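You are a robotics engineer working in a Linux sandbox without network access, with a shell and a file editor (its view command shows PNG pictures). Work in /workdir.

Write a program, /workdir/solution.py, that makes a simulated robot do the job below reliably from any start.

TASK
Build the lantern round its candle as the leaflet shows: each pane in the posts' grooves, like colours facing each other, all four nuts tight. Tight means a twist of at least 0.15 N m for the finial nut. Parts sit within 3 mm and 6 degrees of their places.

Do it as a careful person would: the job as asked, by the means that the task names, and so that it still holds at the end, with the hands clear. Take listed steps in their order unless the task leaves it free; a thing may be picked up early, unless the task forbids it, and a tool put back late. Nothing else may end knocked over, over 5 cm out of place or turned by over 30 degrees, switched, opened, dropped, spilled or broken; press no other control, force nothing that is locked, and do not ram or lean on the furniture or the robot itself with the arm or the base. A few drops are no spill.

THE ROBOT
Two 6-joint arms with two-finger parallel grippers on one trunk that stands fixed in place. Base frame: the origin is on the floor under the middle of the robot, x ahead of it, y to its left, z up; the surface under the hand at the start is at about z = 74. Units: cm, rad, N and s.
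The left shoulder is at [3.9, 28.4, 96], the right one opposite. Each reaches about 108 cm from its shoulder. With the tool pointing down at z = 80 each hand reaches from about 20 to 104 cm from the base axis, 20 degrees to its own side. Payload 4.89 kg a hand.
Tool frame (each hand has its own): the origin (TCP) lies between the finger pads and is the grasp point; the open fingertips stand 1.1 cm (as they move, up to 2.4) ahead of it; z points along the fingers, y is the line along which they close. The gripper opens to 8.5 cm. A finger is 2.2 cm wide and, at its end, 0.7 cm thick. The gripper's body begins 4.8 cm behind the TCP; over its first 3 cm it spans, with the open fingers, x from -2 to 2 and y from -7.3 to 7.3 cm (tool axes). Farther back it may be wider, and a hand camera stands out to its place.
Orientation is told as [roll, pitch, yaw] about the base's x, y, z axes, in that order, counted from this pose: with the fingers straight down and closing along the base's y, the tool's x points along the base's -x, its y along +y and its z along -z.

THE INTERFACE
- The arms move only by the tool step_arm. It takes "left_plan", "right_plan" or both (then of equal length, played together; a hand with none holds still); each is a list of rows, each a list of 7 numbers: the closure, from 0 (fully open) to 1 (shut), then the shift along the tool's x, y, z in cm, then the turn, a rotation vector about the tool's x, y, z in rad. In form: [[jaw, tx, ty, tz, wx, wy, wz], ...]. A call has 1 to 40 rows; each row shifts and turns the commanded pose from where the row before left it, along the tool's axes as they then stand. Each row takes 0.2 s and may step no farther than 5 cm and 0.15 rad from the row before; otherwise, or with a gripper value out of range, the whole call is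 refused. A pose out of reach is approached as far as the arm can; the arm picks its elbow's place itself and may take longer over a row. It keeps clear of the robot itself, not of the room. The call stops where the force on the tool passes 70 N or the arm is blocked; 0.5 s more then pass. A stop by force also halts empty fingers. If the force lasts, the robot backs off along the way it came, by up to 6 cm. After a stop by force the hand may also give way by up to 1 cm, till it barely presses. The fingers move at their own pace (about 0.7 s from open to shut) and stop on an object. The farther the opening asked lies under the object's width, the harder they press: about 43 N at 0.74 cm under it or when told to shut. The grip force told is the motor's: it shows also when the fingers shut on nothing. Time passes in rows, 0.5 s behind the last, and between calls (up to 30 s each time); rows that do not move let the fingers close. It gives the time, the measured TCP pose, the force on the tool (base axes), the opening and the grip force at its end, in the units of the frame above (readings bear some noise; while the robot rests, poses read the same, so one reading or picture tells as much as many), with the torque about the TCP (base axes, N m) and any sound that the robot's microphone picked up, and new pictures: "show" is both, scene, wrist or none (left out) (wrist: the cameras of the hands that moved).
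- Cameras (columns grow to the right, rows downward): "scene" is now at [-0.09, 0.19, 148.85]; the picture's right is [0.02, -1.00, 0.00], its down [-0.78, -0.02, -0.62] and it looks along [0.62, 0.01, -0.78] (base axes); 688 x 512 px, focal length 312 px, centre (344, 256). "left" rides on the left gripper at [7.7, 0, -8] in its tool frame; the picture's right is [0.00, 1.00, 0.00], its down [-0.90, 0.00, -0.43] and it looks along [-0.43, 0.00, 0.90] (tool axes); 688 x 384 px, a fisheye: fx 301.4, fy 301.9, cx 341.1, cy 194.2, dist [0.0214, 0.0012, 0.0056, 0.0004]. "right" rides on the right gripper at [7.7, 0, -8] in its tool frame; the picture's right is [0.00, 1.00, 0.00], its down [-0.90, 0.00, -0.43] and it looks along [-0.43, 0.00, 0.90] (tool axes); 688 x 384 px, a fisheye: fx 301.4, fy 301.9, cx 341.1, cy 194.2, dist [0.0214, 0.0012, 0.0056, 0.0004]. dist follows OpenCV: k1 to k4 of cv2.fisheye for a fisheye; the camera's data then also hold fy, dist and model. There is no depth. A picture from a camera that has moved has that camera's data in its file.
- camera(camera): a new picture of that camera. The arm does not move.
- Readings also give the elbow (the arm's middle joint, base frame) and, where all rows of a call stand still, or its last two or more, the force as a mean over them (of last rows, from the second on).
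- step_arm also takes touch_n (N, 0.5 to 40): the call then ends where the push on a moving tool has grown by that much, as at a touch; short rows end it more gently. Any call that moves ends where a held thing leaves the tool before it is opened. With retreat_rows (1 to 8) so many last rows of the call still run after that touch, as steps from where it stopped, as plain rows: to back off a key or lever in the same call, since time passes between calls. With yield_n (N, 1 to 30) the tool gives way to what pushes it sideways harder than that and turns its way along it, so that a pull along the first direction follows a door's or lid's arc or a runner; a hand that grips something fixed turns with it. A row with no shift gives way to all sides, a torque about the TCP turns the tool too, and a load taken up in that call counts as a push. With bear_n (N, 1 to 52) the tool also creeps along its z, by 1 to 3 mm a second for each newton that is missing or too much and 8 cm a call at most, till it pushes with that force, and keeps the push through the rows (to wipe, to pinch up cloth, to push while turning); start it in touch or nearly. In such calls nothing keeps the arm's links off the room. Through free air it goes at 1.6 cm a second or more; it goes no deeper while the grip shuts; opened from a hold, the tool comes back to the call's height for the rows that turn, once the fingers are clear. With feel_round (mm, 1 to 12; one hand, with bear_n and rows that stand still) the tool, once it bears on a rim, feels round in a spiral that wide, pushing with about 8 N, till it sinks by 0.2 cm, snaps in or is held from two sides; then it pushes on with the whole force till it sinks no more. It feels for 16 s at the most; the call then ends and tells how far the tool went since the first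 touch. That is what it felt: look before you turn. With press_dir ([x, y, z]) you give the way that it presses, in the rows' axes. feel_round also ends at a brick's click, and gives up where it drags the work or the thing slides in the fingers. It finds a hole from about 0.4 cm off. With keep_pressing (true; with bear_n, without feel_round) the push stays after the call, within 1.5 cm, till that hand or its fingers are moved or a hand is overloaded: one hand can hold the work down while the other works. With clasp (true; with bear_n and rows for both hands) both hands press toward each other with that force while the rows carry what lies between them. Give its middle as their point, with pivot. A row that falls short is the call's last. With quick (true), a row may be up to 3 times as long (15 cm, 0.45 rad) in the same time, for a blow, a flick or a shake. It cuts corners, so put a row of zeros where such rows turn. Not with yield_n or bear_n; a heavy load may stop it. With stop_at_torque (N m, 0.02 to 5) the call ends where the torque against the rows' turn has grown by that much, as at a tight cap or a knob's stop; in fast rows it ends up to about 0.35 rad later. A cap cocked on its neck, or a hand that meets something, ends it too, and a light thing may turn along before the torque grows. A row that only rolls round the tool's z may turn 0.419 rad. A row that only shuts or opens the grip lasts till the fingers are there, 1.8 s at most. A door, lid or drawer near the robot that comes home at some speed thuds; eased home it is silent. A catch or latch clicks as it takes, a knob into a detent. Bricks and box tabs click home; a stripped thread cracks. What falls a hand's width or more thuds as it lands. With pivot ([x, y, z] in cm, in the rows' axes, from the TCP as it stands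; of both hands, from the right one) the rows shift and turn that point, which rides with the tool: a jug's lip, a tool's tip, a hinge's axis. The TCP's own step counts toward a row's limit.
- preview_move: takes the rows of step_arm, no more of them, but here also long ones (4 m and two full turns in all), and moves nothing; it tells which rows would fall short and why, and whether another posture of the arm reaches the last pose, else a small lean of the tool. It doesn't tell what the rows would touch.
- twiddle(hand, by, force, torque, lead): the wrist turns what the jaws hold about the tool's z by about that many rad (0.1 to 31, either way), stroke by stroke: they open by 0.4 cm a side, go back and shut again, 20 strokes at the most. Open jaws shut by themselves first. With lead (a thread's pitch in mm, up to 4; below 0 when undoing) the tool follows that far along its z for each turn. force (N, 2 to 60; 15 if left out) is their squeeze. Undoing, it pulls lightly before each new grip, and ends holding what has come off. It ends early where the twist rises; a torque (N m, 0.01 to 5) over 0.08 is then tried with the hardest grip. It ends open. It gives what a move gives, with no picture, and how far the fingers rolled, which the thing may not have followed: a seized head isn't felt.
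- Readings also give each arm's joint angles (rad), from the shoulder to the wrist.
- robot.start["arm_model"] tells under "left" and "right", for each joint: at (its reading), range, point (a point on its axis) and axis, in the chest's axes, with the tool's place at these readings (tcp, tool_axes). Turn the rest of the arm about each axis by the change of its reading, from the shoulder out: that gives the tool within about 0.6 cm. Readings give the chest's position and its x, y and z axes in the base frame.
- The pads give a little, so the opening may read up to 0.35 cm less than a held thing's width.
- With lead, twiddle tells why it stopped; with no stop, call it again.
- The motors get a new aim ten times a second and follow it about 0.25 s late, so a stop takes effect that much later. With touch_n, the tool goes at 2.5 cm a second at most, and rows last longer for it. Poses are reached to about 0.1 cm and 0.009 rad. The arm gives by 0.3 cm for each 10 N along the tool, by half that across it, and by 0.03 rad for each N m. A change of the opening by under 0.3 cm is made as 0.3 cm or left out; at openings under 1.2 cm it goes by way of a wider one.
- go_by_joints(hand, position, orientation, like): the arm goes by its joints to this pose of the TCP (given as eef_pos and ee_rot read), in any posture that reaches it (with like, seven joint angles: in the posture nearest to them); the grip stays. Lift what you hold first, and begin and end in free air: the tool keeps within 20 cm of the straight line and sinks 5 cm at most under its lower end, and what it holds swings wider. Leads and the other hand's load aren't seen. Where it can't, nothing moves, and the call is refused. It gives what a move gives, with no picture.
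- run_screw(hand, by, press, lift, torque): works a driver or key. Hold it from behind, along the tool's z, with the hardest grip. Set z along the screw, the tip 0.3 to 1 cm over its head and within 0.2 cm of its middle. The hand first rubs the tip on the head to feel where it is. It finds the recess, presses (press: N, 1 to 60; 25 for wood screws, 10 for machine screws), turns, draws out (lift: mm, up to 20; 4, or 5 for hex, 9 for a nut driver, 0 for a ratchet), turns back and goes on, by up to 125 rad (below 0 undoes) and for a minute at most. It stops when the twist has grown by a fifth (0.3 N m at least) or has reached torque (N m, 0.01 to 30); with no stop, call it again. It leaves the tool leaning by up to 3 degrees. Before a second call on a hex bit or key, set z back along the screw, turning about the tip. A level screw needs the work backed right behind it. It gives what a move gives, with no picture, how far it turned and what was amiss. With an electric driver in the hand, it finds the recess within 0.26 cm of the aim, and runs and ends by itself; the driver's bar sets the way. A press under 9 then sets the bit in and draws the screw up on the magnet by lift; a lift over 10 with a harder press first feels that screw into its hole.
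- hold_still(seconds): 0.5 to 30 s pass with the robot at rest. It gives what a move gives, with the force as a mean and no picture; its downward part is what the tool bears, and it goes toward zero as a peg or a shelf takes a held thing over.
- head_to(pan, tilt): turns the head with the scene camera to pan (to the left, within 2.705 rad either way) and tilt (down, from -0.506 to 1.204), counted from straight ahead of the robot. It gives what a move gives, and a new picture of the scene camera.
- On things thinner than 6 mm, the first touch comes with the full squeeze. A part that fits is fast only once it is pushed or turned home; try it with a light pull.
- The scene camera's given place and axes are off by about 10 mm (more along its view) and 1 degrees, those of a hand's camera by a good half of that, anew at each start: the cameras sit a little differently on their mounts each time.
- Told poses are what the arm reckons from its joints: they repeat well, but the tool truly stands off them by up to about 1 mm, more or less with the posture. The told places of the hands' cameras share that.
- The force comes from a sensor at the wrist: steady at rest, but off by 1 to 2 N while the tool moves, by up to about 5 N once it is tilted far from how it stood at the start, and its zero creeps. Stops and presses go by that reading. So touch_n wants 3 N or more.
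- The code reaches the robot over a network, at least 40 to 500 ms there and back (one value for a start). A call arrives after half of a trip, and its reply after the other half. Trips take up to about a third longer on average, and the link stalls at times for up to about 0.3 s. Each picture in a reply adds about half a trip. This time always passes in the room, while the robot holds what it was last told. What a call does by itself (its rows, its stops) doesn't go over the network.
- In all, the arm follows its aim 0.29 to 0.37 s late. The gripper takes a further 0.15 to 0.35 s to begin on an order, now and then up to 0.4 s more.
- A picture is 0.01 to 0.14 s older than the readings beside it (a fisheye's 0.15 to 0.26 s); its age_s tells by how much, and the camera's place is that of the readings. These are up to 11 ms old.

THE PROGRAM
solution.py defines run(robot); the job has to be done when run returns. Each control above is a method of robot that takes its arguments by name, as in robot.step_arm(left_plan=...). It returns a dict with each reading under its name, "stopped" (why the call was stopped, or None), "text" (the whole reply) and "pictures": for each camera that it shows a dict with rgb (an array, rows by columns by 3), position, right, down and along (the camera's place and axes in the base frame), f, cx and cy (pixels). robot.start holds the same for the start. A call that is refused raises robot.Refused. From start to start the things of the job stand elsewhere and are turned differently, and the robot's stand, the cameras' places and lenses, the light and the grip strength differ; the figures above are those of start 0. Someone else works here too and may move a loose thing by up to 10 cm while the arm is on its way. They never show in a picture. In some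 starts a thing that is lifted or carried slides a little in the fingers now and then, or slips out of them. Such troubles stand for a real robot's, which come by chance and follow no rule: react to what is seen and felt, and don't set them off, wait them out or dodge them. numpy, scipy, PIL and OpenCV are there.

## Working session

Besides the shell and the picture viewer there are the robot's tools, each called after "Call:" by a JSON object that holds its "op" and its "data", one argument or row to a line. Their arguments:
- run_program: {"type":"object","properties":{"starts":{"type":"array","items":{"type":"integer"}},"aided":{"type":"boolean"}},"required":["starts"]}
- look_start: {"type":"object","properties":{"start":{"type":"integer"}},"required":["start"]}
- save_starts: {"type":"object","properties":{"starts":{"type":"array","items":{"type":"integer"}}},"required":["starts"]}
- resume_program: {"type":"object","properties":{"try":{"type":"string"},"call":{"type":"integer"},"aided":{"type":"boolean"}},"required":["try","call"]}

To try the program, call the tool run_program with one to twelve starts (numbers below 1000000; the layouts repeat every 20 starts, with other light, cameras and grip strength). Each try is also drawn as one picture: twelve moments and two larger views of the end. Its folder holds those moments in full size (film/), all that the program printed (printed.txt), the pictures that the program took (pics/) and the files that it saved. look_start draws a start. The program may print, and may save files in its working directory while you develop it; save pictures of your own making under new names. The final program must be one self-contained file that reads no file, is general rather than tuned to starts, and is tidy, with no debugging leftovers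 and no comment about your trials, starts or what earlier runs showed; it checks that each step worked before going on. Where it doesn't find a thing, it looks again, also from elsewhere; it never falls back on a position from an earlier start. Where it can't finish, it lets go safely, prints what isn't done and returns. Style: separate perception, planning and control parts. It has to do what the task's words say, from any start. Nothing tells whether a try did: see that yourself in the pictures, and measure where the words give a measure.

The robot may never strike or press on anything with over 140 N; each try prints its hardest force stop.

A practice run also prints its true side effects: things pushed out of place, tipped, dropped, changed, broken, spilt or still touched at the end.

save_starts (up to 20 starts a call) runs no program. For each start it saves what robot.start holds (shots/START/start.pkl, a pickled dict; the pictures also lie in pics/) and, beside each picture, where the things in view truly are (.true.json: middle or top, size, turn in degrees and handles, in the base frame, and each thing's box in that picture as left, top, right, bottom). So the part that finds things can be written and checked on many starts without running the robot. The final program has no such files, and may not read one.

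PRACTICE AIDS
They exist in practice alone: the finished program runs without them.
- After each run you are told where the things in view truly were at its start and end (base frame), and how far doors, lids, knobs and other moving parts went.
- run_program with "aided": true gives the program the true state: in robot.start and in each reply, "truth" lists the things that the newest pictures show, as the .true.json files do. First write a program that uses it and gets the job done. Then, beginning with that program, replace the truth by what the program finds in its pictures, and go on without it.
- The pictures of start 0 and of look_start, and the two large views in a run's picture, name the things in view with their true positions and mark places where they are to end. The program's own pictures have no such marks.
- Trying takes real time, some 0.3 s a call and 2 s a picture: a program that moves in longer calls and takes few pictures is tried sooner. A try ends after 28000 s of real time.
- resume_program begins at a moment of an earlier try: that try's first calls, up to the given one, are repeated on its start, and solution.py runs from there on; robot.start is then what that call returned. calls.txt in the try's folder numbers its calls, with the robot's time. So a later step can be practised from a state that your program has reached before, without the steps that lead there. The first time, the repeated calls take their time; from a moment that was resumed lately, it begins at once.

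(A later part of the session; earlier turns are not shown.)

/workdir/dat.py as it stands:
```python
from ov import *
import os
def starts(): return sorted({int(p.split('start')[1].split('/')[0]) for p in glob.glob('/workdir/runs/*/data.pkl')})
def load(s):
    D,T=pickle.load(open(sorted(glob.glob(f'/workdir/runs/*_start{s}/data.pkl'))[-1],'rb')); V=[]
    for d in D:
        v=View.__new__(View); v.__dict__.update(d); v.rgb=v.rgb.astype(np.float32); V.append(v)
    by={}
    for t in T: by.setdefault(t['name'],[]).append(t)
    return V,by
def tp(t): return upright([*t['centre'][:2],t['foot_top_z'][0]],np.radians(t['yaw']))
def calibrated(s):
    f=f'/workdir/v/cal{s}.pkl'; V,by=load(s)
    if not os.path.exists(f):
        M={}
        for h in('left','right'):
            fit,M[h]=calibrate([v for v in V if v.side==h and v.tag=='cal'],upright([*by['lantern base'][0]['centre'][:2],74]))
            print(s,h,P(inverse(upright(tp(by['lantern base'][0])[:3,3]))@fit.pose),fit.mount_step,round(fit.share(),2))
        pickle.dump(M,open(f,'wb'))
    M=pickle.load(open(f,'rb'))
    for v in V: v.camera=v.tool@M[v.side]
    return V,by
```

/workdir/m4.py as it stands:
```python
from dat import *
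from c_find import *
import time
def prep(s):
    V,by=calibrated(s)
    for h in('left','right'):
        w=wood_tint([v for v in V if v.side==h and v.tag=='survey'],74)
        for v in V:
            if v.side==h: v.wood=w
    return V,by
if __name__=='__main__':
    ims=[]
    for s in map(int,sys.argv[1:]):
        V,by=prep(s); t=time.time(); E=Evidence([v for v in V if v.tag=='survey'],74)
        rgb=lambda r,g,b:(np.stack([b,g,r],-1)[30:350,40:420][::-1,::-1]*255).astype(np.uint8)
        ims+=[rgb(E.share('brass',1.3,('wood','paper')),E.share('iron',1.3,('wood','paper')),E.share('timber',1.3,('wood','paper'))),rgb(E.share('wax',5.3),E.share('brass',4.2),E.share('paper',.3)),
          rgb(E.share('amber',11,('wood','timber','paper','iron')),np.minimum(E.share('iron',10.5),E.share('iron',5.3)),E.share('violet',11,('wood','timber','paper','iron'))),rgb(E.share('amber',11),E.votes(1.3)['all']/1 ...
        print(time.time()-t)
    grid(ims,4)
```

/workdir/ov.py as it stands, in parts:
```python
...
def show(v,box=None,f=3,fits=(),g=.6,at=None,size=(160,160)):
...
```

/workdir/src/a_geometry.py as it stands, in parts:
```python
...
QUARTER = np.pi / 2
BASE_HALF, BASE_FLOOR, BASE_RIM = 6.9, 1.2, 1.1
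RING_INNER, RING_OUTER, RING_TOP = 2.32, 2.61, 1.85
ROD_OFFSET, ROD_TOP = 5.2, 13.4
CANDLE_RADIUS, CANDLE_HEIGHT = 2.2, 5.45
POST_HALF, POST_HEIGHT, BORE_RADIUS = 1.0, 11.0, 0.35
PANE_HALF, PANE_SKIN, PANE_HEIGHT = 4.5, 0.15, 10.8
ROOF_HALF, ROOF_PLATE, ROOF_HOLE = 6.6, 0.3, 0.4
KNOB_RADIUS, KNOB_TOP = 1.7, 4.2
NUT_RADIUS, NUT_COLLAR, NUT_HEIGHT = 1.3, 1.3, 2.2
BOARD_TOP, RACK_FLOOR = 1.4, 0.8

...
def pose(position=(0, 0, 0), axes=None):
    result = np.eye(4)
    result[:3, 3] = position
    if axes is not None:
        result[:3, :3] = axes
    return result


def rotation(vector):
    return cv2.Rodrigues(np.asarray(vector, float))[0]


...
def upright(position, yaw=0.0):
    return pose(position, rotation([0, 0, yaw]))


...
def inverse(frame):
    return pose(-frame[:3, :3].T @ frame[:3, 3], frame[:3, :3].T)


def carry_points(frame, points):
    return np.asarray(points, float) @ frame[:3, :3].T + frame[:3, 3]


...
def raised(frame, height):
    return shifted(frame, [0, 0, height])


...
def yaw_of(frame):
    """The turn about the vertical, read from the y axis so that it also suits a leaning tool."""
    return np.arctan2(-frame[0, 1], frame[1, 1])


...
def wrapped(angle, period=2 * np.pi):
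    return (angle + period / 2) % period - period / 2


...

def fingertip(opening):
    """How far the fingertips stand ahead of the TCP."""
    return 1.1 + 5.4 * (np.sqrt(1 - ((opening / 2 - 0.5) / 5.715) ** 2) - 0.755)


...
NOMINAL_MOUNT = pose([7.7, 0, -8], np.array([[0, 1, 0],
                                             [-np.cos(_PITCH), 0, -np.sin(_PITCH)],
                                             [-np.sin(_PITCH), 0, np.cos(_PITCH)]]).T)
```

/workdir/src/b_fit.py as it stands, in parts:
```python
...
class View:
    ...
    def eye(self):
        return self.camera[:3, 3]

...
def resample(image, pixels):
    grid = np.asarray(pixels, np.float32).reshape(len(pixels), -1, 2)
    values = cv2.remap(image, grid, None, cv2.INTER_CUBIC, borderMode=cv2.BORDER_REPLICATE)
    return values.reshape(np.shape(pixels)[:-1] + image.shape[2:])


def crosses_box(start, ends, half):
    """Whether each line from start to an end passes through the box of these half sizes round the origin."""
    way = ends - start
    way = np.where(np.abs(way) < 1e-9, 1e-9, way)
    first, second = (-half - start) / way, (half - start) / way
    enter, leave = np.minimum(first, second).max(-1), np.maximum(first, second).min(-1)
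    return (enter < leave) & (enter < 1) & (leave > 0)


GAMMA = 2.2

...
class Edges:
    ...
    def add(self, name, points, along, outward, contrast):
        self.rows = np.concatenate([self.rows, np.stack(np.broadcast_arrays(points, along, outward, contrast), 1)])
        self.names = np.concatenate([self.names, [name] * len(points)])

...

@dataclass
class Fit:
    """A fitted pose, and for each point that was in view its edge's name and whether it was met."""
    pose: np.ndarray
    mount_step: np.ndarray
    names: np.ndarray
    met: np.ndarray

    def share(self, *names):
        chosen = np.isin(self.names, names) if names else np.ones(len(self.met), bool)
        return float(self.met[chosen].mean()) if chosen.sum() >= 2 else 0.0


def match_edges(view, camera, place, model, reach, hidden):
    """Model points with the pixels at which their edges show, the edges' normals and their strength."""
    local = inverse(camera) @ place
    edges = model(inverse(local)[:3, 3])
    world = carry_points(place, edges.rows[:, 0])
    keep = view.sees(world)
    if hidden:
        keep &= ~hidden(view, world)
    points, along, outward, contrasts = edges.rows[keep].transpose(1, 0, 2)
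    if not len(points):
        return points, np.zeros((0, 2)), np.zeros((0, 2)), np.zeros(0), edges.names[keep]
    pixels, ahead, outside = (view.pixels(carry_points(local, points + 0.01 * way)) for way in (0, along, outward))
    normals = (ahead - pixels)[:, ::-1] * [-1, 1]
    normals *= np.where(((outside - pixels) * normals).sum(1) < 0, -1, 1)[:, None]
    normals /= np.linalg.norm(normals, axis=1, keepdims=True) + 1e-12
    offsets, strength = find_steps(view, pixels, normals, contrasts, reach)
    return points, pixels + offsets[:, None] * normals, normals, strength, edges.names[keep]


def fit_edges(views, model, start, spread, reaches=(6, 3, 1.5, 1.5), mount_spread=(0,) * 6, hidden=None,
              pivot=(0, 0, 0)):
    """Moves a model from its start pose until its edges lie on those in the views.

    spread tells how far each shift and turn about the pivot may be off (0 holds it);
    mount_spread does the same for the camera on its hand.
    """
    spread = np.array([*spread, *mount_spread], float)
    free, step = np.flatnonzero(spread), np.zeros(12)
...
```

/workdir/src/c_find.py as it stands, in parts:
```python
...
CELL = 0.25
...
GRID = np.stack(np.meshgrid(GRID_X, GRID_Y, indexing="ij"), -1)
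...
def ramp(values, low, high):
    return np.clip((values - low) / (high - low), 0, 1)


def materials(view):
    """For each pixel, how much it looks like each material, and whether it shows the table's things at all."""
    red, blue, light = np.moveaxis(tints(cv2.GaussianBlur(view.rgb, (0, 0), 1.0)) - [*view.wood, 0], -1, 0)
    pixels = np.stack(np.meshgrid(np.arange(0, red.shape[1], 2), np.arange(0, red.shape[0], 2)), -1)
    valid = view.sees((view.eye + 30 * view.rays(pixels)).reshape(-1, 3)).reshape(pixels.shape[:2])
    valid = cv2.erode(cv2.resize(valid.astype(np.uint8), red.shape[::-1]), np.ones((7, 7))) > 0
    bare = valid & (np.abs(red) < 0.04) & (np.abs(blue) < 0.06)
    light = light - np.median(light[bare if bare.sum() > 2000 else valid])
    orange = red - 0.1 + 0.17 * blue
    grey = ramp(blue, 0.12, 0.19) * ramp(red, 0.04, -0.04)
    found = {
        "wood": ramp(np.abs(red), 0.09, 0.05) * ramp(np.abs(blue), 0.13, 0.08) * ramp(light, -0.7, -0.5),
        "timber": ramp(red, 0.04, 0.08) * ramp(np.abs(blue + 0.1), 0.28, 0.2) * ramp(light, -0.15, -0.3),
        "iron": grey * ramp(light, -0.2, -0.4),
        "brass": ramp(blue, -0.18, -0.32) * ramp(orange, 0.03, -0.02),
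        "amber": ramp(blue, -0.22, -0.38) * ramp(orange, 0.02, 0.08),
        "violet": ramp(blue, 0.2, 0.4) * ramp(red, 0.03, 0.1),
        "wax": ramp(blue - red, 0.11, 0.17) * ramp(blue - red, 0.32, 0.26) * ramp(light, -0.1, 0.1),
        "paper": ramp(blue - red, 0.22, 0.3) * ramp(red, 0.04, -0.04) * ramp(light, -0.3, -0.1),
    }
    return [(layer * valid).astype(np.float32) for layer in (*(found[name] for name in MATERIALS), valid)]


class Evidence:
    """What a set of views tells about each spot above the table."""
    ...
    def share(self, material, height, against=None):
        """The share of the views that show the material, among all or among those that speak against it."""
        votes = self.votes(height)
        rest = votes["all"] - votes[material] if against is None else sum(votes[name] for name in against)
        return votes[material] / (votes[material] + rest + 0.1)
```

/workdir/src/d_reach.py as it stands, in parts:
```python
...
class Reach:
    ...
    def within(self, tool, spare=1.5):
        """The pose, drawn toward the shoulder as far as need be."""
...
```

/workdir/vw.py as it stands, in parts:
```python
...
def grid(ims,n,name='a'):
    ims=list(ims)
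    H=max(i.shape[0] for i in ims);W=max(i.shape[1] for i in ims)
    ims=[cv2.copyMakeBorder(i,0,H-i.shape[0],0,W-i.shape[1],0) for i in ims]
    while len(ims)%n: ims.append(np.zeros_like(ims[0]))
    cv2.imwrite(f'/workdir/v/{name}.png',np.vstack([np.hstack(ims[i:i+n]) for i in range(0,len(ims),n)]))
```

```bash
cd /workdir; python3 - <<'E'
import re
s=open('src/a_geometry.py').read()
s=s.replace("KNOB_RADIUS, KNOB_TOP = 1.7, 4.2","KNOB_RADIUS, KNOB_TOP = 1.8, 4.2")
s=s.replace("BOARD_TOP, RACK_FLOOR = 1.4, 0.8","""BOARD_HALF, BOARD_TOP, PEG_TOP, PEG_OFFSET = 6.0, 1.4, 3.0, 3.3
RACK_HALF, RACK_FLOOR, RACK_TOP, RACK_SLOTS = (5.0, 8.0), 0.8, 3.4, (-6, -2, 2, 6)
LEAFLET_HALF, LEAFLET_DEPTH, LEAFLET_HEIGHT = 21.0, 19.3, 26.5""")
open('src/a_geometry.py','w').write(s)
s=open('src/c_find.py').read()
s=s.replace('''        "iron": grey * ramp(light, -0.2, -0.4),''','''        "iron": np.maximum(grey * ramp(light, -0.2, -0.4), dark * ramp(light, -0.7, -0.9)),''')
s=s.replace('''    found = {''','''    dark = ramp(blue, 0.0, 0.07) * ramp(red, 0.07, 0.02)
    found = {''')
s+='''

def stencil(half, yaw=0.0, radius=0.0, middle=(0, 0)):
    """A rounded rectangle as an averaging kernel for maps of the grid."""
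    size = int((np.hypot(*half) + radius + np.hypot(*middle)) / CELL) + 1
    cells = np.stack(np.mgrid[-size:size + 1, -size:size + 1], -1) * CELL
    beyond = np.maximum(np.abs(cells @ rotation([0, 0, yaw])[:2, :2] - middle) - half, 0)
    return ramp(np.linalg.norm(beyond, axis=-1), radius + CELL, radius).astype(np.float32)


def mean_under(layer, kernel):
    return cv2.filter2D(layer, -1, kernel / kernel.sum(), borderType=cv2.BORDER_CONSTANT)


def standing_out(layer, half, yaw=0.0, radius=0.0, rim=1.5):
    """For each spot, by how much the layer is higher within the outline than in a rim round it."""
    inner, outer = stencil(half, yaw, radius), stencil(half, yaw, radius + rim)
    inside, whole = mean_under(layer, inner), mean_under(layer, outer)
    return (inside - whole) * outer.sum() / (outer.sum() - inner.sum())


def best_spot(merit, yaws, free):
    """The highest merit among the free spots and the yaws, with that spot and yaw."""
    maps = np.array([merit(yaw) * free for yaw in yaws])
    turn, row, column = np.unravel_index(maps.argmax(), maps.shape)
    return float(maps[turn, row, column]), GRID[row, column], yaws[turn]
'''
open('src/c_find.py','w').write(s)
E
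cat > m7.py <<'E'
from m4 import *
def ev(s):
    V,by=prep(s); return Evidence([v for v in V if v.tag=='survey'],74),V,by
if __name__=='__main__':
    ims=[]
    for s in map(int,sys.argv[1:]):
        E,V,by=ev(s)
        rgb=lambda r,g,b:(np.clip(np.stack([b,g,r],-1)[30:350,60:420][::-1,::-1],0,1)*255).astype(np.uint8)
        post=np.min([E.share('iron',h) for h in(4,8,12)],0)
        ims+=[rgb(E.share('iron',4),E.share('iron',8),E.share('iron',12)),rgb(post,standing_out(post,(0,0),0,.9,1),E.share('timber',1.4,('wood','paper'))),
         rgb(E.share('amber',10.8),E.share('timber',3.4,('wood','paper')),E.share('violet',10.8)),rgb(E.share('brass',1.3,('wood','paper')),E.share('brass',1.3),E.share('paper',.3,('wood',)))]
    grid(ims,4)
E
python3 m7.py 2 0 8
```

```text
(no output)
```

View /workdir/v/a.png

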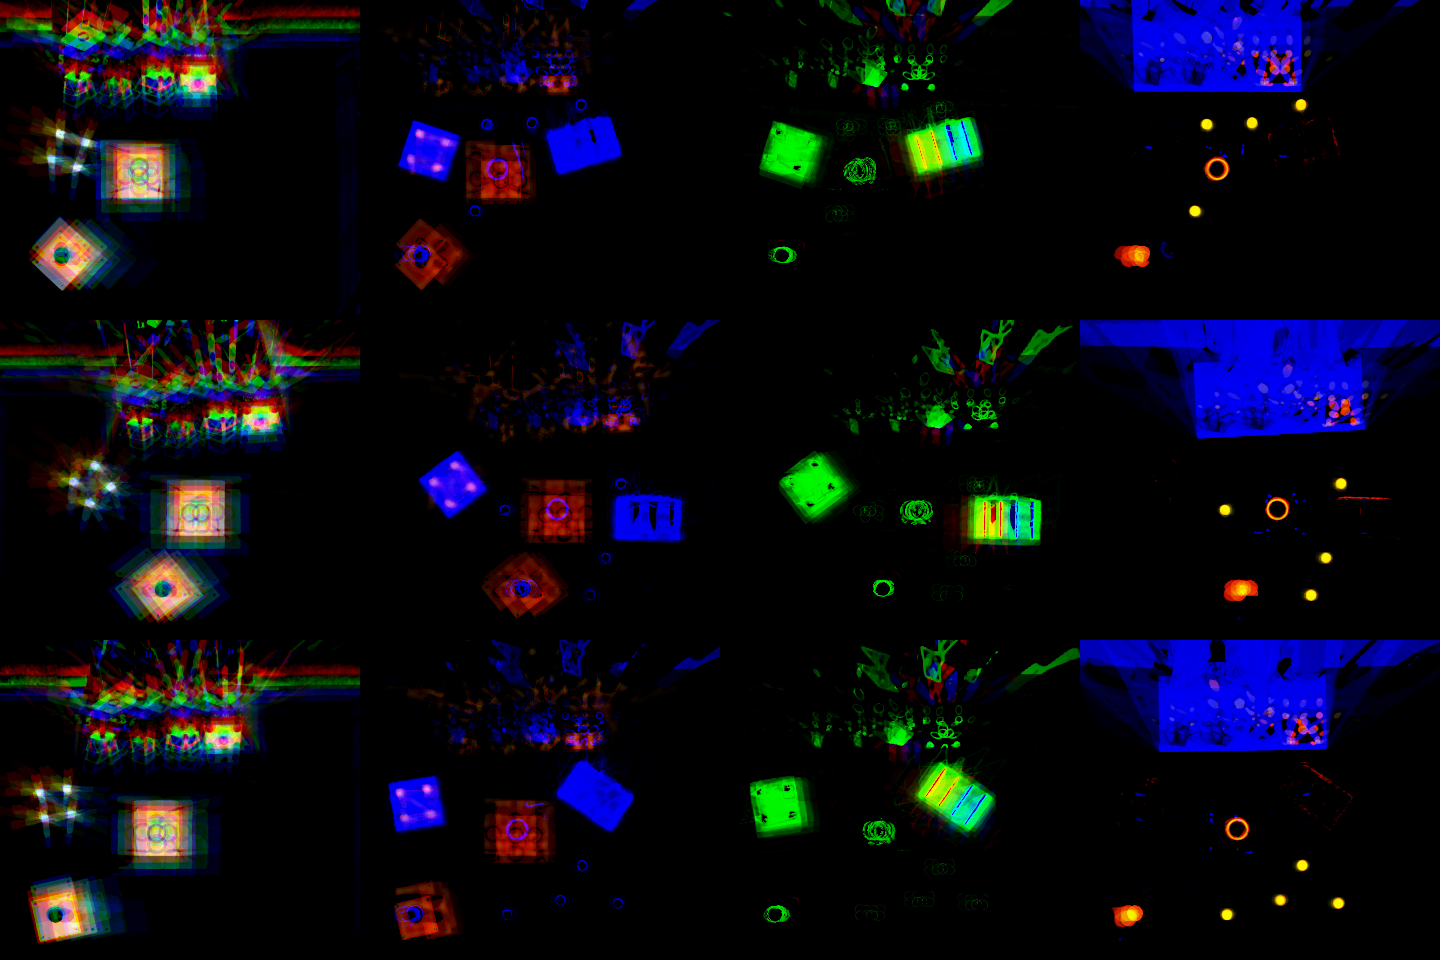

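```bash
cd /workdir; python3 - <<'E'
s=open('src/a_geometry.py').read()
s=s.replace('''def fingertip(opening):''','''@dataclass
class Solid:
    """A block that stands on its frame, with its upright edges rounded by radius."""
    frame: np.ndarray
    half: tuple
    height: float
    radius: float = 0.0

    def moved(self, frame):
        return Solid(frame @ self.frame, self.half, self.height, self.radius)

    def distance(self, points):
        """How far each point lies outside; below zero within."""
        local = carry_points(inverse(self.frame), points)
        flat = np.abs(local[..., :2]) - self.half
        side = np.linalg.norm(np.maximum(flat, 0), axis=-1) + np.minimum(flat.max(-1), 0) - self.radius
        end = np.abs(local[..., 2] - self.height / 2) - self.height / 2
        return np.hypot(np.maximum(side, 0), np.maximum(end, 0)) + np.minimum(np.maximum(side, end), 0)

    def hides(self, eye, points):
        """Which points lie behind the solid, seen from the eye."""
        back, half = inverse(raised(self.frame, self.height / 2)), np.add(self.half, 0.9 * self.radius)
        return crosses_box(carry_points(back, eye), carry_points(back, points), np.append(half, self.height / 2))

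    def skin(self, spacing=0.7):
        """Points all over the surface."""
        spans = [(-half - self.radius, half + self.radius) for half in self.half] + [(0, self.height)]
        axes = [np.linspace(low, high, int(np.ceil((high - low) / spacing)) + 1) for low, high in spans]
        points = np.stack(np.meshgrid(*axes, indexing="ij"), -1)
        outer = np.ones(points.shape[:3], bool)
        outer[1:-1, 1:-1, 1:-1] = False
        points = points[outer]
        core = np.clip(points[:, :2], np.negative(self.half), self.half)
        out = points[:, :2] - core
        points[:, :2] = core + out * np.minimum(1, self.radius / (np.linalg.norm(out, axis=1, keepdims=True) + 1e-9))
        return carry_points(self.frame, points)


def crosses_box(start, ends, half):
    """Whether each line from start to an end passes through the box of these half sizes round the origin."""
    way = ends - start
    way = np.where(np.abs(way) < 1e-9, 1e-9, way)
    first, second = (-half - start) / way, (half - start) / way
    enter, leave = np.minimum(first, second).max(-1), np.maximum(first, second).min(-1)
    return (enter < leave) & (enter < 1) & (leave > 0)


def block(half_x, half_y, height, foot=(0, 0, 0)):
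    return Solid(pose(foot), (half_x, half_y), height)


def cylinder(radius, height, foot=(0, 0, 0)):
    return Solid(pose(foot), (0, 0), height, radius)


def corners(offset):
    return [(x * offset, y * offset, 0) for x, y in ((1, 1), (-1, 1), (-1, -1), (1, -1))]


SHAPES = {
    "base": [block(BASE_HALF, BASE_HALF, BASE_FLOOR), *(cylinder(ROD_RADIUS, ROD_TOP, at) for at in corners(ROD_OFFSET))],
    "candle": [cylinder(CANDLE_RADIUS, CANDLE_HEIGHT)],
    "post": [block(POST_HALF, POST_HALF, POST_HEIGHT)],
    "pane": [block(PANE_HALF, PANE_SKIN, PANE_HEIGHT)],
    "roof": [block(ROOF_HALF, ROOF_HALF, ROOF_PLATE), cylinder(DOME_RADIUS, DOME_TOP), cylinder(KNOB_RADIUS, KNOB_TOP)],
    "nut": [cylinder(NUT_RADIUS, NUT_HEIGHT)],
    "board": [block(BOARD_HALF, BOARD_HALF, BOARD_TOP), *(cylinder(ROD_RADIUS, PEG_TOP, at) for at in corners(PEG_OFFSET))],
    "rack": [block(*RACK_HALF, RACK_TOP)],
    "leaflet": [block(3, LEAFLET_HALF, np.hypot(LEAFLET_DEPTH, LEAFLET_HEIGHT), (3, 0, 0))
                .moved(pose(axes=rotation([0, np.arctan2(LEAFLET_DEPTH, LEAFLET_HEIGHT), 0])))],
}


@dataclass(eq=False)
class Thing:
    kind: str
    pose: np.ndarray
    colour: str = ""

    @property
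    def name(self):
        return f"{self.colour} {self.kind}".strip()

    @property
    def solids(self):
        return [solid.moved(self.pose) for solid in SHAPES[self.kind]]


def fingertip(opening):''')
s=s.replace("ROD_OFFSET, ROD_TOP = 5.2, 13.4","ROD_OFFSET, ROD_RADIUS, ROD_TOP = 5.2, 0.3, 13.4")
s=s.replace("KNOB_RADIUS, KNOB_TOP = 1.8, 4.2","DOME_RADIUS, DOME_TOP, KNOB_RADIUS, KNOB_TOP = 3.8, 1.8, 1.8, 4.2")
s=s.replace("inverse(raised(self.frame, self.height / 2))","inverse(self.frame @ pose([0, 0, self.height / 2]))")
open('src/a_geometry.py','w').write(s)
s=open('src/b_fit.py').read()
i=s.index('def crosses_box'); j=s.index('GAMMA = 2.2')
s=s[:i]+s[j:]
open('src/b_fit.py','w').write(s)
s=open('src/c_find.py').read()
i=s.index('def best_spot')
s=s[:i]+'''class Finder:
    """Picks things out of the evidence one by one; what is found hides its ground from later searches."""

    def __init__(self, evidence):
        self.evidence, self.share, self.table = evidence, evidence.share, evidence.table
        count, patches, areas, _ = cv2.connectedComponentsWithStats((self.share("wood", 0) > 0.8).astype(np.uint8))
        self.free = np.zeros(GRID.shape[:2], np.uint8)
        if count > 1:
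            bare = patches == 1 + areas[1:, cv2.CC_STAT_AREA].argmax()
            cv2.fillConvexPoly(self.free, cv2.convexHull(np.argwhere(bare)[:, ::-1]), 1)
        self.top = self.free > 0

    def outline(self, material, height):
        return self.share(material, height, ("wood", "paper"))

    def best(self, merit, yaws=(0.0,), foot=0.0):
        """The highest merit among the free spots and the yaws, and the pose that has it."""
        maps = np.array([merit(yaw) * self.free for yaw in yaws])
        turn, row, column = np.unravel_index(maps.argmax(), maps.shape)
        return float(maps[turn, row, column]), upright([*GRID[row, column], self.table + foot], yaws[turn])

    def cover(self, frame, half, radius):
        self.free[Solid(frame, half, 1, radius).distance(np.insert(GRID, 2, frame[2, 3] + 0.5, axis=2)) < 0] = 0

    def leaflet(self):
        paper = self.share("paper", 0.3, ("wood",))

        def merit(yaw):
            strip, apron = stencil((1, LEAFLET_HALF), yaw, 0, (1, 0)), stencil((1, LEAFLET_HALF), yaw, 0, (-1, 0))
            ends = sum(stencil((1, 2), yaw, 0, (1, side * (LEAFLET_HALF + 2))) for side in (-1, 1))
            return mean_under(paper, strip) - mean_under(paper, apron) - 0.5 * mean_under(paper, ends)

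        merit, frame = self.best(merit, np.radians(np.arange(-30, 31, 1.5)))
        if merit < 0.45:
            return []
        self.cover(frame @ pose([30, 0, 0]), (30, LEAFLET_HALF), 0.3)
        return [Thing("leaflet", frame)]

    def plates(self, kinds):
        """The wide things. The surest goes first, since they resemble each other."""
        iron, timber = self.outline("iron", 1.0), self.outline("timber", 1.6)
        knob = mean_under(self.share("brass", KNOB_TOP), stencil((0, 0), 0, 1.2))
        signs = {"base": (iron, -knob, QUARTER), "roof": (iron, knob - 1, QUARTER),
                 "board": (timber, 0, QUARTER), "rack": (timber, 0, np.pi)}

        def search(kind):
            layer, bonus, period = signs[kind]
            return self.best(lambda yaw: standing_out(layer, SHAPES[kind][0].half, yaw) + 0.5 * bonus,
                             np.arange(-period / 2, period / 2, np.radians(3)))

        things = []
        for kind in sorted(kinds, key=lambda kind: -search(kind)[0]):
            merit, frame = search(kind)
            print(kind, round(merit, 2)) #DBG
            if merit > 0.4:
                things.append(Thing(kind, frame))
                self.cover(frame, SHAPES[kind][0].half, 5 if kind != "board" else -1)
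        return things
'''
open('src/c_find.py','w').write(s)
E
```

```text
(no output)
```

```bash
cd /workdir; python3 - <<'E'
s=open('src/c_find.py').read()
s=s.replace("self.cover(frame, SHAPES[kind][0].half, 5 if kind != \"board\" else -1)","self.cover(frame, SHAPES[kind][0].half, 0.5)")
s+='''
    def round_things(self, kind, layer, radius, least):
        merits, things = standing_out(layer, (0, 0), 0, radius, 1.0), []
        for _ in range(6):
            merit, frame = self.best(lambda yaw: merits)
            print(kind, round(merit, 2), end="; ") #DBG
            if merit < least:
                break
            things.append(Thing(kind, frame))
            self.cover(frame, (0, 0), 2 * radius)
        return things

    def along(self, layer, points):
        return resample(layer, (points[:, 1::-1] - GRID[0, 0, ::-1]) / CELL).mean()

    def posts(self, board):
        """The posts on the board's pegs."""
        column = mean_under(np.min([self.share("iron", height) for height in (5, 8.5, 12)], 0), stencil((0, 0), 0, 0.5))
        column = cv2.dilate(column, np.ones((5, 5)))
        frames = [raised(board.pose @ pose(peg), BOARD_TOP) for peg in corners(PEG_OFFSET)]
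        print("posts", [round(float(self.along(column, frame[None, :3, 3])), 2) for frame in frames]) #DBG
        return [Thing("post", frame) for frame in frames if self.along(column, frame[None, :3, 3]) > 0.65]

    def panes(self, rack):
        """The panes in the rack's slots."""
        things, line = [], np.outer(np.linspace(-3, 3, 13), [1, 0, 0])
        for slot in RACK_SLOTS:
            merit, colour, shift = max(
                (self.along(self.share(colour, 10.3), carry_points(rack.pose, line + [0, slot + shift, 0])), colour, shift)
                for colour in ("amber", "violet") for shift in np.arange(-0.8, 0.81, 0.1))
            print("pane", colour, round(float(merit), 2), round(shift, 1), end="; ") #DBG
            if merit > 0.7:
                things.append(Thing("pane", rack.pose @ pose([0, slot + shift, RACK_FLOOR]), colour))
        return things

    def everything(self, with_roof=True):
        things = self.leaflet() + self.plates(["base", "board", "rack"] + ["roof"] * with_roof)
        for holder in list(things):
            things += {"board": self.posts, "rack": self.panes}.get(holder.kind, lambda _: [])(holder)
        things += self.round_things("candle", self.share("wax", CANDLE_HEIGHT), CANDLE_RADIUS - 0.1, 0.45)
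        return things + self.round_things("nut", self.outline("brass", NUT_COLLAR), NUT_RADIUS - 0.1, 0.45)
'''
open('src/c_find.py','w').write(s)
E
cat > m8.py <<'E'
from m7 import *
N={'base':'lantern base','roof':'lantern roof','board':'peg board','rack':'pane rack','post':'grooved post','amber pane':'amber pane','violet pane':'violet pane','candle':'lantern candle','nut':'finial nut','leaflet':'leaflet'}
for s in (map(int,sys.argv[1:]) if sys.argv[1:] else starts()):
    E,V,by=ev(s); t=time.time(); T=Finder(E).everything(); print('\nSTART',s,round(time.time()-t,1),len(T))
    o=[]
    for th in T:
        p=th.pose[:2,3]+(th.pose[:2,0]*9.65 if th.kind=='leaflet' else 0)
        q=min(by[N[th.name]],key=lambda q:np.hypot(*(p-q['centre'][:2])))
        o.append('%s(%.1f,%.1f%s)'%(th.kind[:3],*(p-q['centre'][:2]),'' if th.kind in('nut','candle') else ',%.0f'%wrapped(np.degrees(yaw_of(th.pose))-q['yaw'],90)))
    print(' '.join(o))
E
python3 m8.py
```

```text
roof 0.83
base 0.81
board 0.77
rack 0.48
posts [0.7, 0.71, 0.83, 0.74]
pane violet 0.99 -0.1; pane violet 0.98 0.1; pane amber 0.98 0.2; pane amber 1.0 -0.4; candle 0.84; candle 0.16; nut 0.79; nut 0.79; nut 0.78; nut 0.77; nut 0.15; 
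START 0 10.6 18
lea(0.1,-0.1,0) roo(-0.1,-0.1,1) bas(0.0,0.0,-0) boa(-0.2,-0.2,-1) rac(0.2,0.1,1) pos(-0.0,-0.3,-1) pos(-0.2,-0.2,-1) pos(-0.2,-0.2,-1) pos(-0.1,-0.3,-1) pan(0.5,-0.1,1) pan(0.4,0.2,1) pan(0.2,0.2,1) pan(0.1,-0.3,1) can(0.0,-0.1) nut(0.0,0.0) nut(0.0,-0.1) nut(0.1,0.2) nut(0.1,-0.1)
roof 0.84
base 0.82
board 0.77
rack 0.53
posts [0.93, 0.71, 0.7, 0.83]
pane violet 0.97 -0.2; pane violet 0.98 -0.1; pane amber 0.98 -0.0; pane amber 0.98 -0.5; candle 0.84; candle 0.23; nut 0.8; nut 0.78; nut 0.77; nut 0.77; nut 0.19; 
START 1 10.4 18
lea(0.0,0.0,0) roo(-0.3,-0.1,-0) bas(0.0,0.0,-0) boa(-0.2,-0.2,-0) rac(-0.1,0.2,-1) pos(-0.2,-0.3,-0) pos(-0.2,-0.2,-0) pos(-0.3,-0.1,-0) pos(-0.3,-0.3,-0) pan(-0.3,0.0,-1) pan(-0.2,0.1,-1) pan(-0.1,0.3,-1) pan(0.0,-0.2,-1) can(-0.1,0.0) nut(0.0,0.1) nut(-0.3,0.2) nut(-0.2,0.1) nut(-0.0,0.0)
base 0.83
board 0.81
roof 0.72
rack 0.61
posts [0.89, 0.74, 0.88, 0.79]
pane violet 0.97 -0.2; pane violet 0.98 -0.1; pane amber 0.98 -0.0; pane amber 0.98 -0.1; candle 0.83; candle 0.1; nut 0.8; nut 0.79; nut 0.79; nut 0.78; nut 0.2; 
START 2 10.7 18
lea(0.0,0.0,0) bas(0.0,0.0,-0) boa(-0.2,-0.3,0) roo(0.1,-0.1,1) rac(0.2,0.1,2) pos(-0.2,-0.3,0) pos(-0.2,-0.3,0) pos(-0.2,-0.3,0) pos(-0.2,-0.3,0) pan(0.4,-0.1,2) pan(0.2,0.0,2) pan(0.1,0.1,2) pan(0.0,-0.1,2) can(-0.0,0.0) nut(-0.1,-0.2) nut(-0.0,-0.1) nut(-0.2,0.1) nut(-0.0,-0.1)
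base 0.81
board 0.77
roof 0.66
rack 0.55
posts [0.7, 0.71, 0.72, 0.8]
pane violet 0.98 0.2; pane violet 0.98 0.3; pane amber 0.97 -0.2; pane amber 0.95 -0.1; candle 0.79; candle 0.19; nut 0.8; nut 0.78; nut 0.78; nut 0.75; nut 0.06; 
START 3 10.5 18
lea(0.1,0.1,0) bas(0.0,0.0,-0) boa(-0.2,0.0,1) roo(0.0,-0.1,-1) rac(0.0,-0.1,-1) pos(-0.1,0.0,1) pos(-0.2,-0.1,1) pos(-0.1,-0.0,1) pos(-0.1,-0.0,1) pan(-0.1,0.2,-1) pan(-0.0,0.3,-1) pan(0.0,-0.3,-1) pan(0.1,-0.1,-1) can(-0.1,0.1) nut(-0.0,0.2) nut(0.1,0.2) nut(0.0,0.2) nut(-0.2,0.1)
base 0.83
roof 0.82
board 0.79
rack 0.63
posts [0.75, 0.65, 0.69, 0.89]
pane violet 1.01 -0.2; pane violet 0.97 -0.2; pane amber 0.93 -0.3; pane amber 0.98 0.2; candle 0.8; candle 0.23; nut 0.81; nut 0.79; nut 0.78; nut 0.77; nut 0.09; 
START 5 10.1 17
lea(0.2,0.1,0) bas(0.0,0.0,-0) roo(0.1,-0.1,1) boa(-0.2,0.1,-1) rac(0.2,0.2,1) pos(-0.2,0.1,-1) pos(-0.3,0.1,-1) pos(-0.3,0.0,-1) pan(0.4,0.2,1) pan(0.3,0.1,1) pan(0.2,0.0,1) pan(-0.1,0.4,1) can(-0.0,0.2) nut(-0.0,-0.1) nut(0.0,0.1) nut(0.1,0.2) nut(0.2,0.1)
roof 0.84
base 0.83
board 0.79
rack 0.62
posts [0.79, 0.75, 0.75, 0.8]
pane violet 0.98 -0.0; pane violet 0.98 -0.0; pane amber 0.98 0.1; pane amber 0.98 -0.2; candle 0.82; candle 0.12; nut 0.79; nut 0.77; nut 0.77; nut 0.75; nut 0.16; 
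START 6 10.0 18
lea(0.2,0.1,1) roo(0.0,-0.1,-0) bas(0.0,0.0,-0) boa(-0.1,-0.1,-1) rac(0.2,0.1,-2) pos(-0.1,-0.2,-1) pos(-0.1,-0.0,-1) pos(-0.1,-0.0,-1) pos(-0.1,-0.2,-1) pan(0.0,0.1,-2) pan(0.2,0.1,-2) pan(0.2,0.3,-2) pan(0.4,0.0,-2) can(0.1,0.0) nut(-0.0,0.1) nut(-0.2,0.0) nut(0.1,0.2) nut(-0.0,0.1)
roof 0.82
base 0.81
board 0.75
rack 0.58
posts [0.84, 0.66, 0.95, 0.89]
pane violet 0.99 0.1; pane violet 0.99 -0.0; pane amber 0.99 0.2; pane amber 0.98 -0.1; candle 0.71; candle 0.25; nut 0.83; nut 0.81; nut 0.81; nut 0.8; nut 0.21; 
START 7 10.4 18
lea(0.2,0.2,1) roo(-0.2,-0.4,-2) bas(0.0,0.0,-0) boa(-0.2,-0.2,-0) rac(0.2,0.0,-1) pos(-0.2,-0.3,-0) pos(-0.3,-0.2,-0) pos(-0.3,-0.2,-0) pos(-0.3,-0.3,-0) pan(0.1,0.0,-1) pan(0.2,0.0,-1) pan(0.3,0.2,-1) pan(0.3,-0.1,-1) can(-0.1,-0.1) nut(-0.2,0.1) nut(-0.1,0.0) nut(-0.3,0.2) nut(0.1,-0.1)
roof 0.83
base 0.82
board 0.79
rack 0.6
posts [0.86, 0.68, 0.7, 0.92]
pane violet 0.98 0.1; pane violet 0.98 -0.1; pane amber 0.98 0.1; pane amber 0.98 -0.4; candle 0.83; candle 0.15; nut 0.83; nut 0.82; nut 0.82; nut 0.8; nut 0.1; 
START 8 10.4 18
lea(-0.1,-0.0,0) roo(-0.0,-0.4,-1) bas(0.0,0.0,-0) boa(0.0,-0.2,-0) rac(-0.2,0.0,2) pos(0.0,-0.3,-0) pos(0.0,-0.2,-0) pos(-0.0,-0.2,-0) pos(-0.0,-0.3,-0) pan(0.0,-0.0,2) pan(-0.2,-0.2,2) pan(-0.1,0.1,2) pan(-0.5,-0.3,2) can(0.1,0.1) nut(-0.1,-0.1) nut(0.0,0.1) nut(-0.0,-0.0) nut(0.0,-0.2)
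base 0.81
board 0.78
roof 0.76
rack 0.54
posts [0.8, 0.8, 0.79, 0.83]
pane violet 0.99 -0.2; pane violet 0.98 -0.0; pane amber 0.95 0.1; pane amber 1.0 0.1; candle 0.85; candle 0.11; nut 0.81; nut 0.79; nut 0.79; nut 0.78; nut 0.16; 
START 9 10.3 18
lea(0.2,0.1,-1) bas(0.0,0.0,-0) boa(-0.2,-0.1,-0) roo(-0.1,-0.1,1) rac(0.2,-0.1,0) pos(-0.2,-0.1,-0) pos(-0.2,-0.1,-0) pos(-0.2,-0.1,-0) pos(-0.2,-0.1,-0) pan(0.2,-0.3,0) pan(0.2,-0.0,0) pan(0.2,0.0,0) pan(0.1,0.0,0) can(-0.1,-0.1) nut(-0.1,0.1) nut(-0.2,0.1) nut(0.0,0.0) nut(-0.1,0.0)
```

```bash
cd /workdir; python3 - <<'E'
s=open('src/c_find.py').read()
s=s.replace('''        return self.share(material, height, ("wood", "paper"))''','''        """Where the material shows and next to no view sees the bare table."""
        share = self.share(material, height, ("wood", "paper"))
        return share / (share + 2.5 * (1 - share))''')
s=s.replace("[None, :3, 3]) > 0.65]","[None, :3, 3]) > 0.45]").replace("if merit > 0.4:","if merit > 0.3:")
open('src/c_find.py','w').write(s)
E
cat > m9.py <<'E'
from m7 import *
for s in starts():
    V,by=prep(s); V=[v for v in V if v.tag=='survey']
    for v in V: v.camera=v.tool@NOMINAL_MOUNT
    F=Finder(Evidence(V,74)); F.leaflet(); T=F.plates(['base','roof'])
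    print(s,[(t.kind,t.pose[:2,3]-by['lantern '+t.kind][0]['centre'][:2],round(np.degrees(yaw_of(t.pose)))) for t in T])
E
python3 m9.py | tr '\n' ' ' | sed 's/\] /]\n/g'; python3 m8.py 0 3 5 7| grep -v '^posts'
```

```text
base 0.71 roof 0.7 0 [('base', array([-1.,  0.]), 0), ('roof', array([-0.85, -0.1 ]), 39)]
roof 0.74 base 0.73 1 [('roof', array([-0.05, -0.15]), 39), ('base', array([0., 0.]), 0)]
base 0.73 roof 0.64 2 [('base', array([ 0.75, -0.25]), 0), ('roof', array([ 0.35, -0.4 ]), -42)]
base 0.76 roof 0.66 3 [('base', array([0.25, 0.  ]), 0), ('roof', array([0.25, 0.15]), 6)]
base 0.74 roof 0.68 5 [('base', array([ 0.25, -0.25]), 0), ('roof', array([ 0.15, -0.6 ]), -21)]
base 0.68 roof 0.57 6 [('base', array([ 0.5, -0.5]), 0), ('roof', array([ 0.8 , -0.35]), 33)]
base 0.63 roof 0.6 7 [('base', array([-0.5 ,  0.25]), 0), ('roof', array([-0.7, -0.1]), -39)]
base 0.72 roof 0.7 8 [('base', array([0.25, 0.  ]), 0), ('roof', array([ 0.2 , -0.85]), 12)]
base 0.73 roof 0.72 9 [('base', array([-0.75,  0.  ]), 0), ('roof', array([-0.6 ,  0.35]), 3)]
roof 0.77
base 0.77
board 0.75
rack 0.49
pane violet 0.99 -0.4; pane violet 0.99 -0.1; pane amber 0.98 -0.1; pane amber 0.99 -0.7; candle 0.84; candle 0.16; nut 0.8; nut 0.8; nut 0.78; nut 0.76; nut 0.09; 
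START 0 10.6 18
lea(0.1,-0.1,0) roo(-0.1,-0.1,1) bas(0.0,0.0,-0) boa(-0.2,-0.2,-1) rac(0.2,0.3,1) pos(-0.0,-0.3,-1) pos(-0.2,-0.2,-1) pos(-0.2,-0.2,-1) pos(-0.1,-0.3,-1) pan(0.5,-0.1,1) pan(0.4,0.2,1) pan(0.2,0.2,1) pan(0.1,-0.4,1) can(0.0,-0.1) nut(0.0,0.0) nut(0.0,0.1) nut(0.1,0.2) nut(0.1,-0.1)
base 0.76
board 0.75
roof 0.59
rack 0.57
pane violet 0.98 0.2; pane violet 0.98 0.3; pane amber 0.97 -0.2; pane amber 0.95 -0.1; candle 0.79; candle 0.19; nut 0.78; nut 0.78; nut 0.76; nut 0.75; nut 0.03; 
START 3 10.1 18
lea(0.1,0.1,0) bas(0.0,0.0,-0) boa(-0.2,0.0,1) roo(0.0,-0.1,-1) rac(0.0,-0.1,-1) pos(-0.1,0.0,1) pos(-0.2,-0.1,1) pos(-0.1,-0.0,1) pos(-0.1,-0.0,1) pan(-0.1,0.2,-1) pan(-0.0,0.3,-1) pan(0.0,-0.3,-1) pan(0.1,-0.1,-1) can(-0.1,0.1) nut(-0.0,0.2) nut(0.0,0.2) nut(0.1,0.2) nut(0.0,0.1)
base 0.78
board 0.77
roof 0.76
rack 0.64
pane violet 1.01 -0.2; pane violet 0.97 -0.2; pane amber 0.93 -0.3; pane amber 0.98 0.2; candle 0.8; candle 0.23; nut 0.82; nut 0.8; nut 0.78; nut 0.76; nut 0.04; 
START 5 10.5 18
lea(0.2,0.1,0) bas(0.0,0.0,-0) boa(-0.2,0.1,-1) roo(0.1,-0.1,1) rac(0.2,0.2,1) pos(-0.2,0.1,-1) pos(-0.3,0.2,-1) pos(-0.3,0.1,-1) pos(-0.3,0.0,-1) pan(0.4,0.2,1) pan(0.3,0.1,1) pan(0.2,0.0,1) pan(-0.1,0.4,1) can(-0.0,0.2) nut(-0.0,-0.1) nut(0.0,0.1) nut(0.2,0.1) nut(0.1,0.2)
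base 0.75
roof 0.75
board 0.72
rack 0.63
pane violet 0.99 0.1; pane violet 0.99 -0.0; pane amber 0.99 0.2; pane amber 0.98 -0.1; candle 0.71; candle 0.25; nut 0.82; nut 0.81; nut 0.81; nut 0.79; nut 0.13; 
START 7 10.2 18
lea(0.2,0.2,1) bas(0.0,0.0,-0) roo(-0.2,-0.4,-2) boa(-0.2,-0.2,-0) rac(0.2,0.0,-1) pos(-0.2,-0.3,-0) pos(-0.3,-0.2,-0) pos(-0.3,-0.2,-0) pos(-0.3,-0.3,-0) pan(0.1,0.0,-1) pan(0.2,0.0,-1) pan(0.3,0.2,-1) pan(0.3,-0.1,-1) can(-0.1,-0.1) nut(-0.2,0.1) nut(-0.1,0.0) nut(-0.3,0.2) nut(0.1,-0.1)
```

```bash
cd /workdir; for r in runs/01[0-7]*; do echo $r $(ls $r | grep -c view) ; done; grep -n -B1 -A1 "view" runs/014*/printed.txt | cut -c1-200 | head -60
```

```text
runs/010_start4 20
runs/011_start4 1
runs/012_start4 34
runs/013_start4 13
runs/014_start4 13
runs/015_start0 0
runs/015_start1 0
runs/015_start2 0
runs/015_start3 0
runs/016_start1 0
runs/016_start2 0
runs/016_start3 0
runs/016_start5 0
runs/016_start6 0
runs/016_start7 0
runs/016_start8 0
runs/016_start9 0
runs/017_start4 4
1:   [view 0 t=313 run]
2-roof held tcp [48.85 20.9  78.53] rot [-0.004, 0.005, -0.073] F [-0.64 -0.05  0.43] M [0.01, -0.03, 0.0] w 3.58 42.3 t 320.5 
3:   [view 1 t=323 run]
4-in hand [ 0.037  0.007 -0.017  0.007 -0.001  0.002] [0.9411764705882353, 0.15789473684210525]
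5:   [view 2 t=328 run]
6-in hand [-0.003 -0.022  0.005  0.006  0.001  0.   ] [0.8117647058823529, 0.3684210526315789]
--
8-enter tcp [65.99  2.52 90.72] rot [-0.002, 0.005, -0.007] F [-1.59 -0.8   6.86] M [-0.05, -0.13, 0.0] w 3.58 42.3 t 334.6 stopped in row 16 (left hand): the force
9:   [view 3 t=338 run]
10-   truth [([66.0, 2.5, 88.3], 0.0, 0)]
11-   truth [([66.0, 2.5, 80.7], -90.0, 0)]
12:   [view 4 t=349 run]
13-nut [ 54.227 -12.692  73.975   0.      0.      0.   ] 0.6333333333333333
14-nut held tcp [ 54.12 -12.73  76.62] rot [0.002, 0.002, 0.0] F [0.   0.27 0.11] M [-0.04, -0.02, 0.01] w 2.4 42.4 t 355.6 
15:   [view 5 t=356 run]
16-   settle 2 [ 0.033 -0.019  0.06   0.005 -0.    -0.001]
--
45-   TEXT ["right joints allow a turn about the tool's z of: [4.363, -1.745]"]
46:   [view 6 t=491 run]
47:   [view 7 t=503 run]
48-nut [ 47.859 -13.128  73.975   0.      0.      0.   ] 0.6833333333333333
49-nut held tcp [ 47.77 -13.09  76.62] rot [-0.002, -0.002, 0.005] F [-0.09  0.04 -0.89] M [-0.03, -0.01, 0.01] w 2.59 43.0 t 509.8 
50:   [view 8 t=510 run]
51-   settle 1 [ 0.028  0.014  0.07  -0.003 -0.003 -0.005]
--
102-   TEXT ["right joints allow a turn about the tool's z of: [3.491, -2.443]"]
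103:   [view 9 t=666 run]
104:   [view 10 t=674 run]
105-nut [ 66.632 -12.076  73.975   0.      0.      0.   ] 0.6166666666666667
106-nut held tcp [ 66.6  -12.13  76.56] rot [0.002, -0.002, 0.002] F [ 0.47 -0.76 -0.43] M [0.12, 0.03, 0.03] w 2.53 42.9 t 679.2 
107:   [view 11 t=679 run]
108-   settle 0 [ 0.007  0.021 -0.03  -0.004  0.001  0.007]
--
145-   TEXT ["right joints allow a turn about the tool's z of: [4.014, -1.92]"]
146:   [view 12 t=809 run]
```

```bash
cd /workdir; cat > m10.py <<'E'
from m4 import *
ims=[]
for n,p in((4,(54.12,-12.73)),(5,(54.12,-12.73)),(7,(47.77,-13.09)),(8,(47.77,-13.09))):
    v=lv(14,n); ims.append(show(v,at=[*p,75.2],size=(100,100),f=4,g=.8))
for s in(0,3,5,7):
    V,by=prep(s); v=[v for v in V if v.tag=='nut'][0]; ims.append(show(v,at=[*by['finial nut'][0]['centre']],size=(66,66),f=6,g=.8))
v=lv(14,12); ims+=[show(v,box=(200,100,300,280),f=1.4,g=.8),show(lv(14,6),box=(280,160,130,130),f=3,g=.8)]
V,by=prep(2); v=[v for v in V if v.tag=='post'][0]; ims.append(show(v,at=[82,15,75.2],size=(66,66),f=6,g=.8))
v=[v for v in V if v.tag=='post'][0]; ims.append(show(v,at=[61,18,75.2],size=(66,66),f=6,g=.8))
grid(ims,4)
E
python3 m10.py
```

```text
(no output)
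```

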